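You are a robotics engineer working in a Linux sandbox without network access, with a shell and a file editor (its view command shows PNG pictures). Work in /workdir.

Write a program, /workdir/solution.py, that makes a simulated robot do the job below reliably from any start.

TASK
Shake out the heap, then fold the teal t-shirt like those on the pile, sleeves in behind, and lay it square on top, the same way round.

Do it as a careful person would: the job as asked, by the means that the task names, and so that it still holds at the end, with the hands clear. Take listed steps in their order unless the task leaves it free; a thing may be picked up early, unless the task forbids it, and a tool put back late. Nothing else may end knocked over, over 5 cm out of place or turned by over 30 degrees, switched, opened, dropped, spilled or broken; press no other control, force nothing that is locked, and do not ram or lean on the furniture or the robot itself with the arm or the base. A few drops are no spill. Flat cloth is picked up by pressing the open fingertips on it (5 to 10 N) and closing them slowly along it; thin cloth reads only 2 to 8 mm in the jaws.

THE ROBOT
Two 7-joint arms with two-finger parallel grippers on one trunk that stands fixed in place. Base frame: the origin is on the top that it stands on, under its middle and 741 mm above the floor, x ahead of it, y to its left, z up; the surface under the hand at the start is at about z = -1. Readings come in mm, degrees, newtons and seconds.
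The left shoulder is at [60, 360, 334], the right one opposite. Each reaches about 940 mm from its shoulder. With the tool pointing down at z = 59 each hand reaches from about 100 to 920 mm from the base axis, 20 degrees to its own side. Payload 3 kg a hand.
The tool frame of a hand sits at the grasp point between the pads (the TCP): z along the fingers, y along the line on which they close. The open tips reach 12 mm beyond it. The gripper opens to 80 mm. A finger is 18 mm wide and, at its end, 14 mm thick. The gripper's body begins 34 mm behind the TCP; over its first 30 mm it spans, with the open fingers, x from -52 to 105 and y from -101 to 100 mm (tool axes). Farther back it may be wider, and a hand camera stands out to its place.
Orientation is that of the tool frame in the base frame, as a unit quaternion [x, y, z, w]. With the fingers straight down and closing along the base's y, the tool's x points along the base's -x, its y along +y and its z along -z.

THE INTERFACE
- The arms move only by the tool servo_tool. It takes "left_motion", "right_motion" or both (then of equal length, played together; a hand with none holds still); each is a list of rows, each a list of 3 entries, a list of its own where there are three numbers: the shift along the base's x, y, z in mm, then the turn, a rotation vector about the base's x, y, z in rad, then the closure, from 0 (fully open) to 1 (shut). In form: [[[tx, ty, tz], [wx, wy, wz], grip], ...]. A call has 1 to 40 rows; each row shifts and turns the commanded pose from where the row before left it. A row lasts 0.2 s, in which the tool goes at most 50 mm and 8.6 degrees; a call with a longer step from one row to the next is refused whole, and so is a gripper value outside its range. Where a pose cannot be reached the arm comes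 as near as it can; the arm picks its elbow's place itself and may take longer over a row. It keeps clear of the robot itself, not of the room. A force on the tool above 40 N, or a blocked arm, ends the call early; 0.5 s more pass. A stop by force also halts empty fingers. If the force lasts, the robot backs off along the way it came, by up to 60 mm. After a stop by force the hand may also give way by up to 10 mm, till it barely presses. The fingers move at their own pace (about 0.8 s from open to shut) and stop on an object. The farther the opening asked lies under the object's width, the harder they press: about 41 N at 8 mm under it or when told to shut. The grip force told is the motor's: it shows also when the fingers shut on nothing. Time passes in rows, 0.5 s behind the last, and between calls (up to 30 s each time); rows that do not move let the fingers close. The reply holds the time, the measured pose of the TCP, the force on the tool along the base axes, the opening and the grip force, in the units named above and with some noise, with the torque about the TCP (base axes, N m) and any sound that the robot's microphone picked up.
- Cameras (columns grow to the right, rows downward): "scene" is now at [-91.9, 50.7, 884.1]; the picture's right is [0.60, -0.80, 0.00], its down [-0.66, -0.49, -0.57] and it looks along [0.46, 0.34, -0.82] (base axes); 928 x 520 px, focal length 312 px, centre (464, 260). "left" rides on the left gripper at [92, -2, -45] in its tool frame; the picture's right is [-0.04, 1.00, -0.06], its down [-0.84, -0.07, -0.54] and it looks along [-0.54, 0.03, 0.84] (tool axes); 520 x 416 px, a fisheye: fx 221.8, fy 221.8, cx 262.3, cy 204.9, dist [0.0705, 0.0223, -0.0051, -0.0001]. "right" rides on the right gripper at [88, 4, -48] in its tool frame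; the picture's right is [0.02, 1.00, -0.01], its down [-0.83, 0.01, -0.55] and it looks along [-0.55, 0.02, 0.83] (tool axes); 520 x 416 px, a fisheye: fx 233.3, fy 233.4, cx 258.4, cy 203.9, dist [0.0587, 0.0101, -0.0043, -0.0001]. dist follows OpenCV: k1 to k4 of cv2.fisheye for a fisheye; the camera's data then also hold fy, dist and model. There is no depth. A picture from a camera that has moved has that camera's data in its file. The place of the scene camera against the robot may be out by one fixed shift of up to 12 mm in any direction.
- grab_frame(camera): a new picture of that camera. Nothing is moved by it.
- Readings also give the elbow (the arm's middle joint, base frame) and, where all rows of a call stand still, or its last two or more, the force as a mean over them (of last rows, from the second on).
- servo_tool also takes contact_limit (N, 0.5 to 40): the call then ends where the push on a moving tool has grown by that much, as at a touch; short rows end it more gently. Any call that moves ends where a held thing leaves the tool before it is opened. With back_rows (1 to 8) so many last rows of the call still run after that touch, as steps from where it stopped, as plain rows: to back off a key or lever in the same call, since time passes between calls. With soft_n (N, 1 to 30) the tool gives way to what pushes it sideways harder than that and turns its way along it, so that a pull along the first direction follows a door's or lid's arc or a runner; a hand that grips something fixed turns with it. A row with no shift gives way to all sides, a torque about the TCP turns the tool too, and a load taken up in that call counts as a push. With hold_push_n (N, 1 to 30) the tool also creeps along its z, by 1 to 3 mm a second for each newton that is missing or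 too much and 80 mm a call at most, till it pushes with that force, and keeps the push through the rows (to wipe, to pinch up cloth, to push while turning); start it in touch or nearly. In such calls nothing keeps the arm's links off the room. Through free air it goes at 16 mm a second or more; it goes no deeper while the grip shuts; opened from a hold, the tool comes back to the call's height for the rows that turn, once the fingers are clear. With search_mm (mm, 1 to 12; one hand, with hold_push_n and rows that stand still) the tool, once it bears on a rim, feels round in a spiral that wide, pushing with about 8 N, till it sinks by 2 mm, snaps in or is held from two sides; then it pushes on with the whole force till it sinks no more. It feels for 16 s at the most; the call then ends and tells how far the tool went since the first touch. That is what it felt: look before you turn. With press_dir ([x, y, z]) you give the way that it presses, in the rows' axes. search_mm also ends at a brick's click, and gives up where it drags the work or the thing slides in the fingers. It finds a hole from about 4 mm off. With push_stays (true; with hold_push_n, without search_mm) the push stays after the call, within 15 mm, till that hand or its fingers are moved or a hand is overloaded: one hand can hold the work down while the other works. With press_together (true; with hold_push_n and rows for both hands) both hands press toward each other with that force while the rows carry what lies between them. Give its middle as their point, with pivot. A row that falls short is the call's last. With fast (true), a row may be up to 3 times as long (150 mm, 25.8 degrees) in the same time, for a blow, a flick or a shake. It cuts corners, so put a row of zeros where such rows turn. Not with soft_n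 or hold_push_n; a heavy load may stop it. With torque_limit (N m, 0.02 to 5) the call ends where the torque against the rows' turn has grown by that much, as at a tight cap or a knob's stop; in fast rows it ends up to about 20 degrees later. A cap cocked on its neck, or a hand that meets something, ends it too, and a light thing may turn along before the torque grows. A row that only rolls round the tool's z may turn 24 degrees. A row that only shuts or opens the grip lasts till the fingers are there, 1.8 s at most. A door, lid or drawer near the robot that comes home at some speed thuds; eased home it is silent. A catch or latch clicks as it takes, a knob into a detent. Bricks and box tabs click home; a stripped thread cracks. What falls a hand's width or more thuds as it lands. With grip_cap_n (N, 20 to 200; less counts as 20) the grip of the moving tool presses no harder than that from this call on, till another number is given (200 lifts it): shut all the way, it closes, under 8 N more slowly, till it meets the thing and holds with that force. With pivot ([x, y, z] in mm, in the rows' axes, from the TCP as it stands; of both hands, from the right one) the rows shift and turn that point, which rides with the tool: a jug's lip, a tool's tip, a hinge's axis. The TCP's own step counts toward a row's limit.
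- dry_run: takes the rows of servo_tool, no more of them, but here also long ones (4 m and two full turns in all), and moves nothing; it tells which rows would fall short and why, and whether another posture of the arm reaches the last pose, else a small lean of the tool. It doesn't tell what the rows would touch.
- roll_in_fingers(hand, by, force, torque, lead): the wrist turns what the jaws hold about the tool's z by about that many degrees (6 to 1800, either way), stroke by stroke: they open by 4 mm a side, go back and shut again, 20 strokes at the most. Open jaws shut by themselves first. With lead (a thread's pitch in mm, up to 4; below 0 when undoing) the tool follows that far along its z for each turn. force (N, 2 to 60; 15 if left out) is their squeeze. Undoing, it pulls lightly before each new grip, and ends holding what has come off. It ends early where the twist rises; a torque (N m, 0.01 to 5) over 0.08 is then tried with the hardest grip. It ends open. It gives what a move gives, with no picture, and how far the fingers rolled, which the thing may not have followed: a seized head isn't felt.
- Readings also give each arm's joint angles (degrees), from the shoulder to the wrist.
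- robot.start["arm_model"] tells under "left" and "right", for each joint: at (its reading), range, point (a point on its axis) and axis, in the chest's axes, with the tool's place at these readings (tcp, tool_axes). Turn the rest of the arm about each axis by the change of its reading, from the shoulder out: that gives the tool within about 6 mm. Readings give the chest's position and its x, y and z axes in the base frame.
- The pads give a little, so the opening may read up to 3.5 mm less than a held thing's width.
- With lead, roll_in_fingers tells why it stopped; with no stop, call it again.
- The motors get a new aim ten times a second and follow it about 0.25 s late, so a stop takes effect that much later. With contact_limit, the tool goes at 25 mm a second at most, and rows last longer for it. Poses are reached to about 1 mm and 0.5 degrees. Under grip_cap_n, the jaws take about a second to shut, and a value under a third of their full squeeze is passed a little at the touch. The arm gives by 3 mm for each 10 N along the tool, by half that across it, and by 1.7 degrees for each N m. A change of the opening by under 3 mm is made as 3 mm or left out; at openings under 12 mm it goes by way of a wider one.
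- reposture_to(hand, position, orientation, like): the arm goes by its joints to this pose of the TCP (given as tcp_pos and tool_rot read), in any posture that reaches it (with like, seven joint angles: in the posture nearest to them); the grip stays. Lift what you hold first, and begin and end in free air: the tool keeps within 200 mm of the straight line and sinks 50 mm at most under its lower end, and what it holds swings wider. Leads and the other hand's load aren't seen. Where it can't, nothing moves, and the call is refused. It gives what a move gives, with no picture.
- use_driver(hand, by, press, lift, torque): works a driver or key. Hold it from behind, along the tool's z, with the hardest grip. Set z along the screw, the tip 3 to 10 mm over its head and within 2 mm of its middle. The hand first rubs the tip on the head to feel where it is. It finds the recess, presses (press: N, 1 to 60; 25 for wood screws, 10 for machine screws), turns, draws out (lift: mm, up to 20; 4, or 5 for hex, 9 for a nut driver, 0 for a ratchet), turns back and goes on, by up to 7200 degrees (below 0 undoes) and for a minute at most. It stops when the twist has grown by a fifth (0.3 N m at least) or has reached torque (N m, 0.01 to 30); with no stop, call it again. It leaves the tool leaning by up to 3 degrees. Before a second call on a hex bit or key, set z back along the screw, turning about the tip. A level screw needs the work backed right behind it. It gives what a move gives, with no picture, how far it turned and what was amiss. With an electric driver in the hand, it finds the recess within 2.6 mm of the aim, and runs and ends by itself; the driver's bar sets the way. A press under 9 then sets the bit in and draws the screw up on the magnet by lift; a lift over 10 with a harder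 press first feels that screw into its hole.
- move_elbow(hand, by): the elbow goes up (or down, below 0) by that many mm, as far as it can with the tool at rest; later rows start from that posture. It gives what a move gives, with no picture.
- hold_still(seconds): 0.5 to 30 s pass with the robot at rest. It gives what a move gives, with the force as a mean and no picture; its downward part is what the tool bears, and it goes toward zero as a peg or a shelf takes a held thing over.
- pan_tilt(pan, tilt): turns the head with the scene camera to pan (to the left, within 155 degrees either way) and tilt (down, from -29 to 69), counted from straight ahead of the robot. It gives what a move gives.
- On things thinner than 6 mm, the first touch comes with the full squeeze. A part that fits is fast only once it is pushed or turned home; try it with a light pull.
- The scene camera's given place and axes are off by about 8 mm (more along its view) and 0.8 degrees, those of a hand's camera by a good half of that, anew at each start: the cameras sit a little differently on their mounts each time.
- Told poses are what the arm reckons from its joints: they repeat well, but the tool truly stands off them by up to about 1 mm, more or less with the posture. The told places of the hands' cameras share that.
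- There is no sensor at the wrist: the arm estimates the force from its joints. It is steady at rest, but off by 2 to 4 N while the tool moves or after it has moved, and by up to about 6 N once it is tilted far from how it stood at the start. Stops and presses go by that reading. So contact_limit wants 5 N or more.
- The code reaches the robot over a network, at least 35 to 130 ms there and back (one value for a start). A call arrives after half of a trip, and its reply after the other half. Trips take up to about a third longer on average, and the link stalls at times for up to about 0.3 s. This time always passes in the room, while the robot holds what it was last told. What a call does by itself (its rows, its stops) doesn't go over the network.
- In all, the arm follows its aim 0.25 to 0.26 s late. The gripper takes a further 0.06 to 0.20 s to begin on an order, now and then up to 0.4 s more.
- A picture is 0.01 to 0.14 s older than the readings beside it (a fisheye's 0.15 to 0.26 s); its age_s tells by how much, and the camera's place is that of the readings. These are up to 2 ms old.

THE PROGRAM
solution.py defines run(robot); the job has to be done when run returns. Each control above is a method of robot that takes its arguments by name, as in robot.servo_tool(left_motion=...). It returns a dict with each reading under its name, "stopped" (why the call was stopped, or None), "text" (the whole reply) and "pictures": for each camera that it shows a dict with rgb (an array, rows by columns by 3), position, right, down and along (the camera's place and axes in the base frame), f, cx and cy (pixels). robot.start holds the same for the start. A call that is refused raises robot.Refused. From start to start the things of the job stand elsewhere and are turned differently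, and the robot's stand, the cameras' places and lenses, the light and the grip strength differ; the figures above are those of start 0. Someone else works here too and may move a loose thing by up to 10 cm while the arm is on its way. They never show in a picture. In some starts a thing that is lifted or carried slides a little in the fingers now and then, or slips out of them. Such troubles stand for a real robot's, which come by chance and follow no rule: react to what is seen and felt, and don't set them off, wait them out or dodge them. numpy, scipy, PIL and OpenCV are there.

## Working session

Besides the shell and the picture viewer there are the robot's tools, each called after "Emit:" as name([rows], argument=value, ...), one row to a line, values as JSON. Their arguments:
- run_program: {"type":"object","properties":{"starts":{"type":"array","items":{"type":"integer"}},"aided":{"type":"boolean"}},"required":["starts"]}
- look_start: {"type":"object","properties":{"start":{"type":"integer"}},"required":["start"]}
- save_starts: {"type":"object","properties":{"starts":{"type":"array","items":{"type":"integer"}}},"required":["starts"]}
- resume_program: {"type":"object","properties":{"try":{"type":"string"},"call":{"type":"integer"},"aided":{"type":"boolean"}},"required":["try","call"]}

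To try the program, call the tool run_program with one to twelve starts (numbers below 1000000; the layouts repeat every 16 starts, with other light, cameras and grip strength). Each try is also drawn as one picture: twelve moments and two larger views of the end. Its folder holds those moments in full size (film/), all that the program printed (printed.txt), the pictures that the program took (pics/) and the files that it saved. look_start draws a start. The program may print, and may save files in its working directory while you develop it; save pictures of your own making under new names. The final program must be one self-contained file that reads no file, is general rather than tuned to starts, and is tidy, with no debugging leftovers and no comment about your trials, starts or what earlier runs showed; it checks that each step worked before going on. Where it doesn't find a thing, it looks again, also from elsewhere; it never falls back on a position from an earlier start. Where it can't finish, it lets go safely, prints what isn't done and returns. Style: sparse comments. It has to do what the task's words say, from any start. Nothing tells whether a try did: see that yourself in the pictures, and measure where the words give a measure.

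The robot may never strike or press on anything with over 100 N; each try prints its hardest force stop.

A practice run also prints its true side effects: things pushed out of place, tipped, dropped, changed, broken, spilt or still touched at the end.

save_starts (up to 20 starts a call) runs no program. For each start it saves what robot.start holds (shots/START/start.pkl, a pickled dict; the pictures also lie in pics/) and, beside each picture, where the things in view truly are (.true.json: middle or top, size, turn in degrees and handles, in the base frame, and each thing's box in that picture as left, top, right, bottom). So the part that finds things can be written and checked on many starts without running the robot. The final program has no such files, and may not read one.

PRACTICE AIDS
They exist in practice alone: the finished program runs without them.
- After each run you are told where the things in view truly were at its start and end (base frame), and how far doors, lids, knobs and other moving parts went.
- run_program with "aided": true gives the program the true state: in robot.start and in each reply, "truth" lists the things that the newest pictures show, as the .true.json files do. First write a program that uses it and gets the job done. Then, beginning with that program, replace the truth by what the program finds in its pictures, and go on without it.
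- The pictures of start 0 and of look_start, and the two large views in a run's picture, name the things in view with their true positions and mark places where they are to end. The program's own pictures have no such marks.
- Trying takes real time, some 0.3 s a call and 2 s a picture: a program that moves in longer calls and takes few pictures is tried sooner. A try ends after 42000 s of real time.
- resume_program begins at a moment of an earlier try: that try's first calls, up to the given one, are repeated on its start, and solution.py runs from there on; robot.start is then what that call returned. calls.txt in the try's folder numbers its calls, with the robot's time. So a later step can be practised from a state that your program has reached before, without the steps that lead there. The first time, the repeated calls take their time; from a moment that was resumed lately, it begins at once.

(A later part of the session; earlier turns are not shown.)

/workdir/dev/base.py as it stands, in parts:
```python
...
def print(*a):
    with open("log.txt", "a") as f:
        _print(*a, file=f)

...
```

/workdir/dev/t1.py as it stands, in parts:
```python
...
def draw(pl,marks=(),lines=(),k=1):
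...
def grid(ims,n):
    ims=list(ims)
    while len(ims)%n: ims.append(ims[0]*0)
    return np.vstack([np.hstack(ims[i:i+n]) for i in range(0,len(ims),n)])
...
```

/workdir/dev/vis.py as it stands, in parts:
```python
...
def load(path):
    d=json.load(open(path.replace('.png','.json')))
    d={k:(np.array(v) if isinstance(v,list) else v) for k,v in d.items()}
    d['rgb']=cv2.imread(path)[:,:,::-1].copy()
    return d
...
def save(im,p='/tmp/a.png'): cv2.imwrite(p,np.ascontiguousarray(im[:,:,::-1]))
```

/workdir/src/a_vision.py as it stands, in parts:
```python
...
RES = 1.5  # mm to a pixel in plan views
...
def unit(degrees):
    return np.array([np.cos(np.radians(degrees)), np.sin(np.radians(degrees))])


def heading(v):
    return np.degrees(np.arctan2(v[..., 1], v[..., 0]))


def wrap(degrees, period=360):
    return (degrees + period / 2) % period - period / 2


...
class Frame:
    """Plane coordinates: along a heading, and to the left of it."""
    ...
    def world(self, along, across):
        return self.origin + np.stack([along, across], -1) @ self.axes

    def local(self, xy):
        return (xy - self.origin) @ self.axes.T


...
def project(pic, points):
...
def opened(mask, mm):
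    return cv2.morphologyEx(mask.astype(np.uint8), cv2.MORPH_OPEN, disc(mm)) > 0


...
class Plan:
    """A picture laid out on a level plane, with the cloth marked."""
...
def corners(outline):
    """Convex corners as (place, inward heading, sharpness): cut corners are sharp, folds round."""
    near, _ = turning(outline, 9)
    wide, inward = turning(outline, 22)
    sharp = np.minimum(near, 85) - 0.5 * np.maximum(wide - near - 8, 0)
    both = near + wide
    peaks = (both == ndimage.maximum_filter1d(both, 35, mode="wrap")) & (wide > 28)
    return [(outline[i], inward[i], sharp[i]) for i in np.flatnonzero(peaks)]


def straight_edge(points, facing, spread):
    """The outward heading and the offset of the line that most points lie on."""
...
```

View /tmp/a.png

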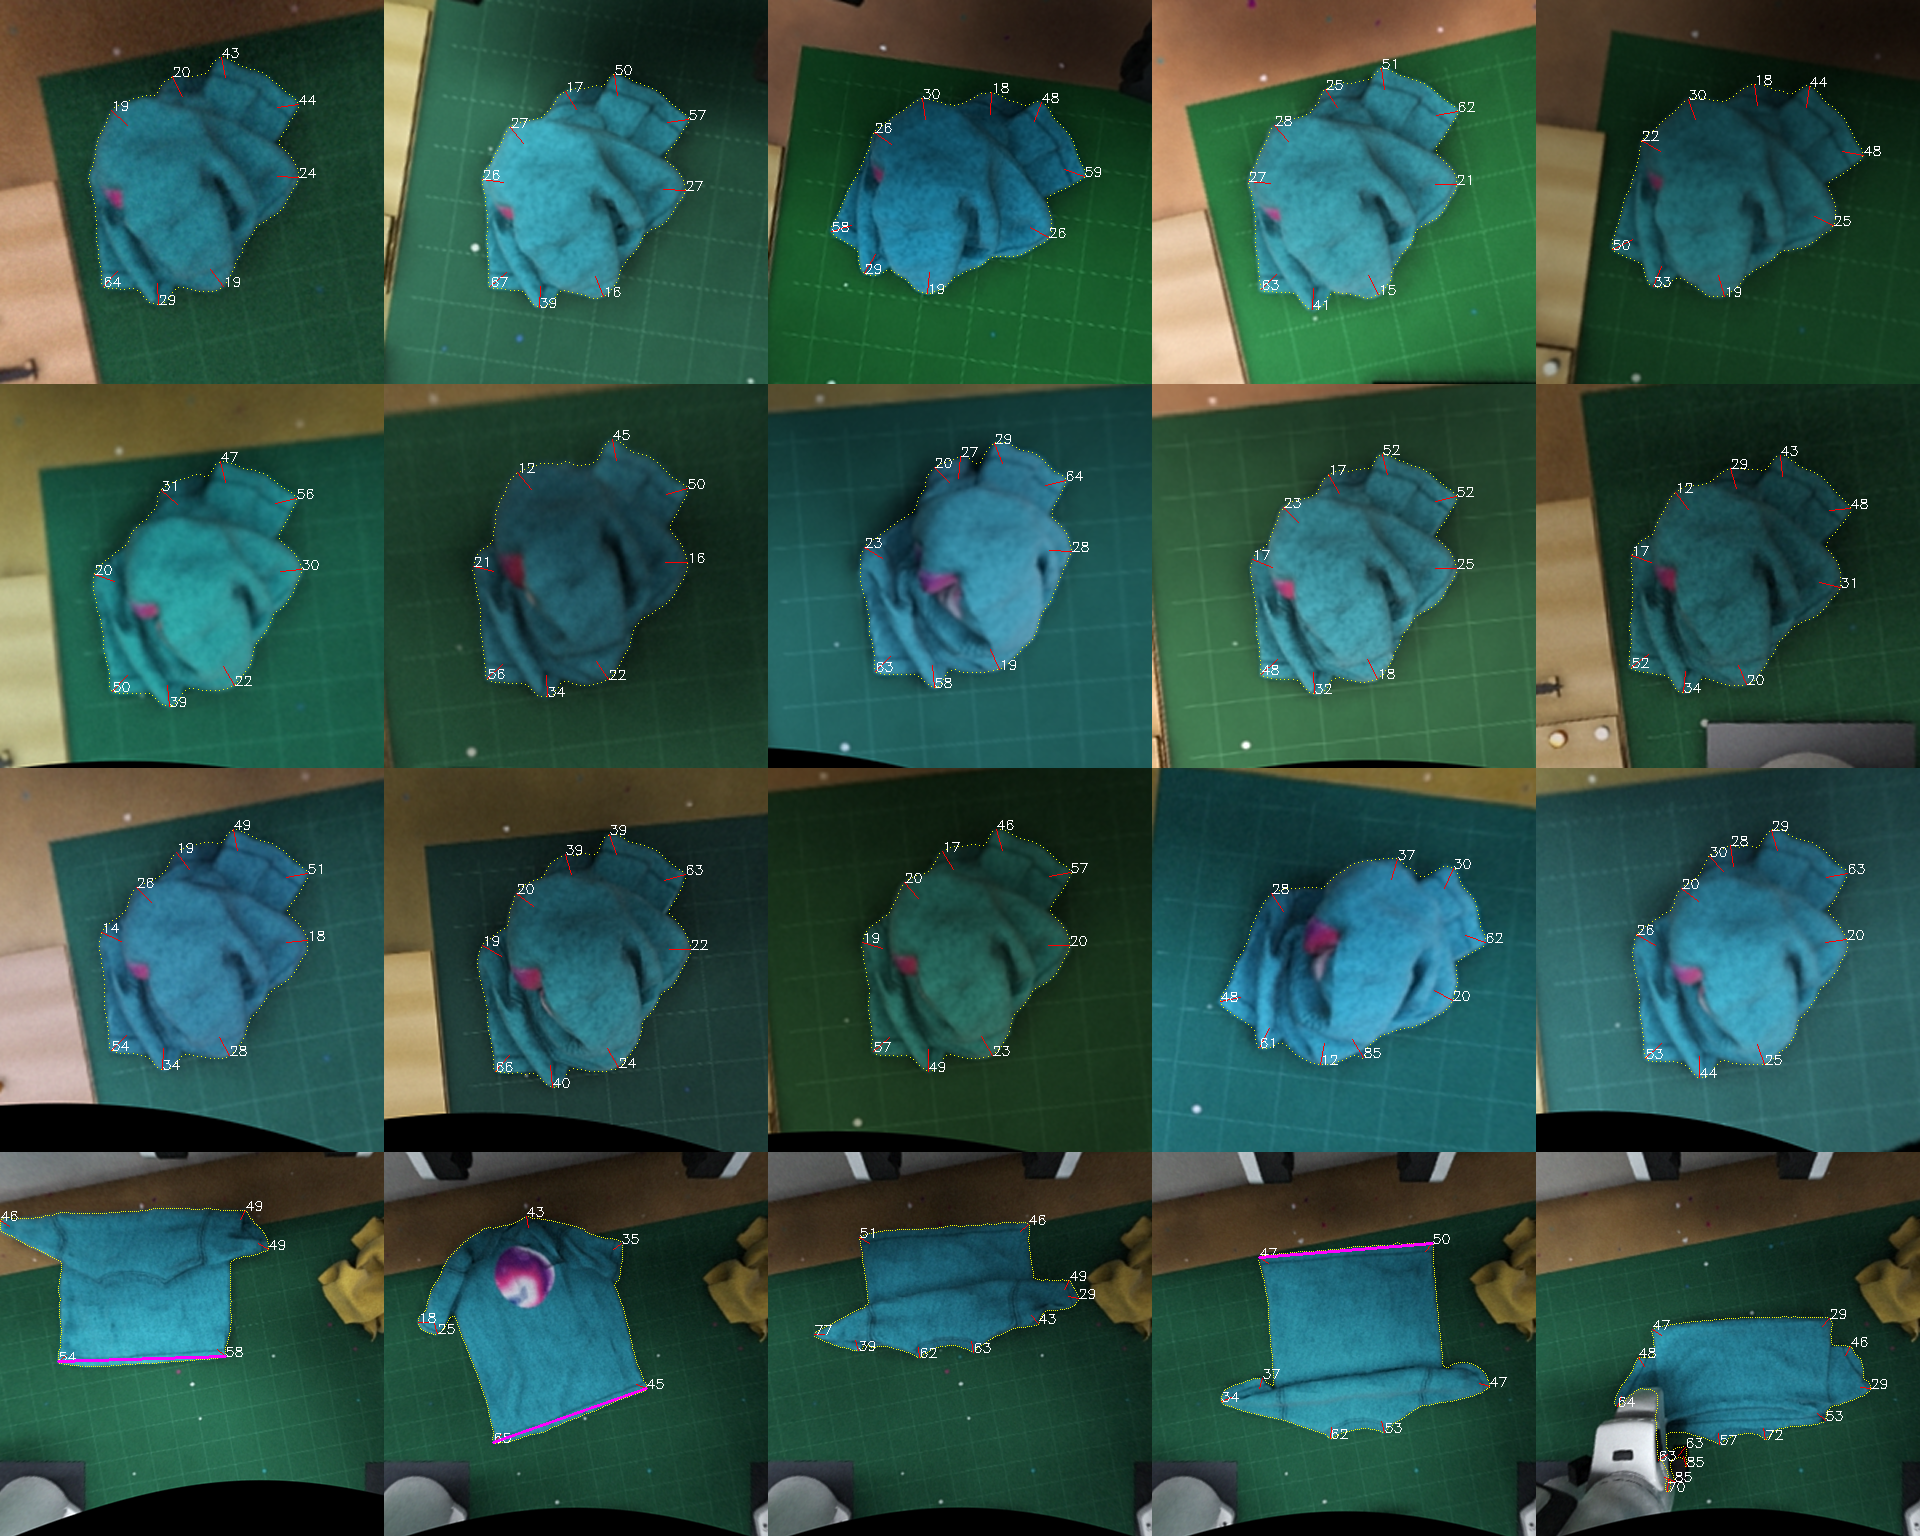

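```bash
cd /workdir && python3 - <<'E'
import re
s=open('src/a_vision.py').read()
s=s.replace("sharp = np.minimum(near, 85) - 0.5 * np.maximum(wide - near - 8, 0)","sharp = np.minimum(np.minimum(near - 0.5 * np.maximum(wide - near - 8, 0), wide - 15), 55)")
s+='''

def box_of(outline, angle):
    """A frame at the middle of a folded shirt, its collar ahead, with its length and width."""
    middle = outline.mean(0)
    edges = []
    for turn in (90, 180, 270):
        facing = angle + turn
        side = outline[(outline - middle) @ unit(facing) > 30]
        edges.append(straight_edge(side, facing, 15)[0] - turn)
    frame = Frame(middle, np.mean(edges))
    along, across = frame.local(outline).T
    left, right = (np.median(across[(np.abs(along) < 60) & (across * s > 0)]) for s in (1, -1))
    fold = np.median(along[(np.abs(across) < 55) & (along < 0)])
    collar = np.mean(along[(np.abs(across) < 62) & (along > 0)])
    return Frame(frame.world((fold + collar) / 2, (left + right) / 2), frame.angle), collar - fold, left - right


def find_pile(plan):
    """The square teal thing with a whole print; the collar is at the end away from the print."""
    for mask in plan.cloths:
        outline = plan.outline(mask)
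        middle, sides, angle = cv2.minAreaRect(outline.astype(np.float32))
        if not 130 < min(sides) <= max(sides) < 300 or mask.sum() * RES ** 2 < 0.82 * np.prod(sides):
            continue
        if (plan.pink & mask).sum() * RES ** 2 < 1500:
            continue
        away = heading(middle - plan.xy[opened(mask & ~plan.teal, 20)].mean(0))
        angle += 90 * (sides[1] > sides[0])
        return box_of(outline, away + wrap(angle - away, 180))
    return None


def level_of(pics, xy, heights):
    """The height at which two pictures agree best about the points."""
    def sample(pic, z):
        u, v = project(pic, np.c_[xy, np.full(len(xy), z)])
        seen = np.stack([ndimage.map_coordinates(pic["rgb"][..., c].astype(float), [v, u], order=1)
                         for c in range(3)])
        return (seen - seen.mean(1, keepdims=True)).ravel()
    return max(heights, key=lambda z: np.corrcoef(sample(pics[0], z), sample(pics[1], z))[0, 1])
'''
open('src/a_vision.py','w').write(s)
E
cat > dev/t2.py <<'E'
from t1 import *
ims=[]
for r in ['003_start0','008_start4','008_start9','008_start11','008_start15']:
    fs=sorted(glob.glob(f'runs/{r}/*_left.pkl'))
    d=pickle.load(open(fs[-1 if r[:3]=='008' else -2],'rb'))
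    T=[x for x in d['truth'] if 'folded' in x['name']]
    t=max(T,key=lambda t:t['top_z']); c=t['centre']
    pl=Plan(d['pic'],t['top_z']-12,c,160)
    f,L,W=find_pile(pl)
    print(r,d['pic']['position'],f.origin.round(),round(f.angle,1),round(L),round(W),c,t['top_z'],f.local(np.array(t['corners'])[:,:2]).round().tolist(),{k:v for k,v in t.items() if k not in('corners','centre','box','name')})
    ims.append(draw(pl,t['corners'],k=2.6))
vis.save(grid(ims,3))
E
cd /workdir && PYTHONPATH=dev python3 dev/t2.py
```

```text
Traceback (most recent call last):
  File "/workdir/dev/t2.py", line 1, in <module>
    from t1 import *
  File "/workdir/dev/t1.py", line 2, in <module>
    from a_vision import *
  File "/workdir/src/a_vision.py", line 4, in <module>
    import cv2
ModuleNotFoundError: No module named 'cv2'
```

View /tmp/a.png

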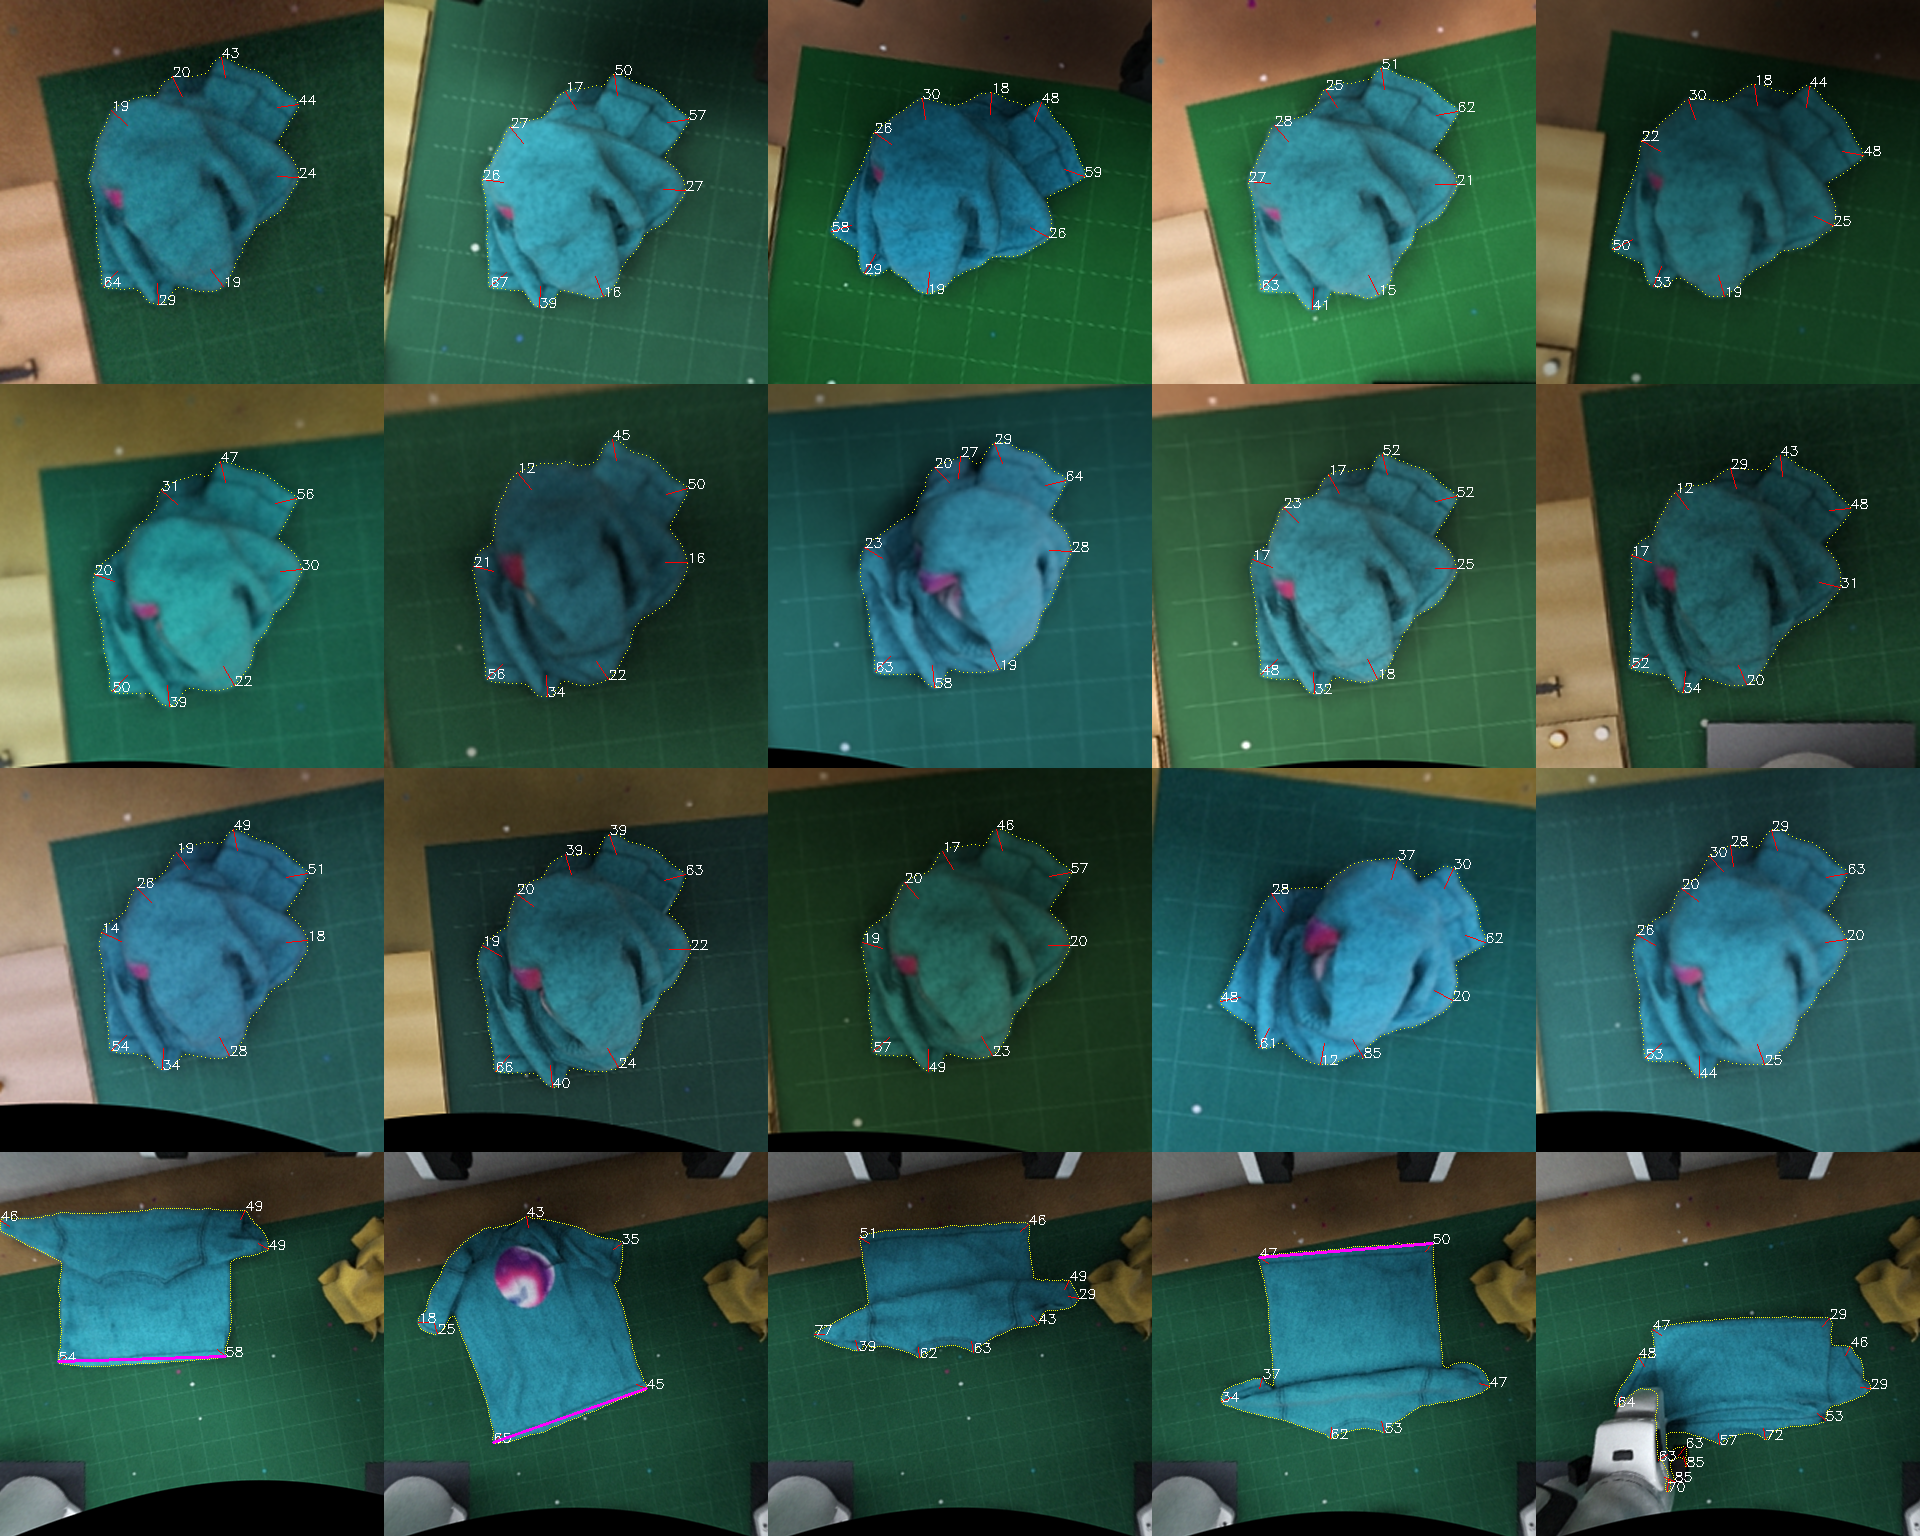

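```bash
cd /workdir && rm -f /tmp/a.png; python3 dev/t2.py
```

```text
003_start0 [-38.6 644.2 304.9] [-80. 633.] 26.6 202 179 [-76.0, 629.0, 28.0] 39.0 [[-111.0, 65.0], [-115.0, -75.0], [88.0, -101.0], [92.0, 85.0]] {'top_z': 39.0}
008_start4 [ 43.5 634.2 339.3] [153. 563.] -7.7 208 181 [159.0, 564.0, 22.0] 33.0 [[-110.0, 68.0], [-108.0, -71.0], [95.0, -91.0], [93.0, 96.0]] {'top_z': 33.0}Traceback (most recent call last):
  File "/workdir/dev/t2.py", line 9, in <module>
    f,L,W=find_pile(pl)
    ^^^^^
TypeError: cannot unpack non-iterable NoneType object
```

View /tmp/a.png

```text
The path /tmp/a.png does not exist. Please provide a valid path.
```

```bash
cd /workdir && sed -i 's/f,L,W=find_pile(pl)/f,L,W=find_pile(pl) or (Frame(c[:2],0),0,0)/' dev/t2.py; python3 dev/t2.py
```

```text
003_start0 [-38.6 644.2 304.9] [-80. 633.] 26.6 202 179 [-76.0, 629.0, 28.0] 39.0 [[-111.0, 65.0], [-115.0, -75.0], [88.0, -101.0], [92.0, 85.0]] {'top_z': 39.0}
008_start4 [ 43.5 634.2 339.3] [153. 563.] -7.7 208 181 [159.0, 564.0, 22.0] 33.0 [[-110.0, 68.0], [-108.0, -71.0], [95.0, -91.0], [93.0, 96.0]] {'top_z': 33.0}
008_start9 [ 36.4 638.4 337.7] [ 75. 569.] 0.0 0 0 [75.0, 569.0, 29.0] 40.0 [[-128.0, -42.0], [63.0, -112.0], [108.0, 68.0], [-95.0, 93.0]] {'top_z': 40.0}Traceback (most recent call last):
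  File "/workdir/dev/t2.py", line 7, in <module>
    t=max(T,key=lambda t:t['top_z']); c=t['centre']
ValueError: max() iterable argument is empty
```

View /tmp/a.png

```text
The path /tmp/a.png does not exist. Please provide a valid path.
```

```bash
cd /workdir && sed -i "s/t=max(T,key=lambda t:t\['top_z'\])/t=max(T,key=lambda t:t['top_z'],default=dict(top_z=33,centre=[-135,635],corners=[[0,0,0]]))/" dev/t2.py; python3 dev/t2.py
```

```text
003_start0 [-38.6 644.2 304.9] [-80. 633.] 26.6 202 179 [-76.0, 629.0, 28.0] 39.0 [[-111.0, 65.0], [-115.0, -75.0], [88.0, -101.0], [92.0, 85.0]] {'top_z': 39.0}
008_start4 [ 43.5 634.2 339.3] [153. 563.] -7.7 208 181 [159.0, 564.0, 22.0] 33.0 [[-110.0, 68.0], [-108.0, -71.0], [95.0, -91.0], [93.0, 96.0]] {'top_z': 33.0}
008_start9 [ 36.4 638.4 337.7] [ 75. 569.] 0.0 0 0 [75.0, 569.0, 29.0] 40.0 [[-128.0, -42.0], [63.0, -112.0], [108.0, 68.0], [-95.0, 93.0]] {'top_z': 40.0}
008_start11 [ 45.6 634.7 346.7] [-115.  643.] 16.7 212 183 [-135, 635] 33 [[-74.0, -649.0]] {'top_z': 33}
008_start15 [ 37.7 631.1 346.8] [ 62. 573.] -5.0 199 183 [61.0, 569.0, 27.0] 38.0 [[-115.0, 64.0], [-115.0, -75.0], [88.0, -97.0], [87.0, 89.0]] {'top_z': 38.0}
```

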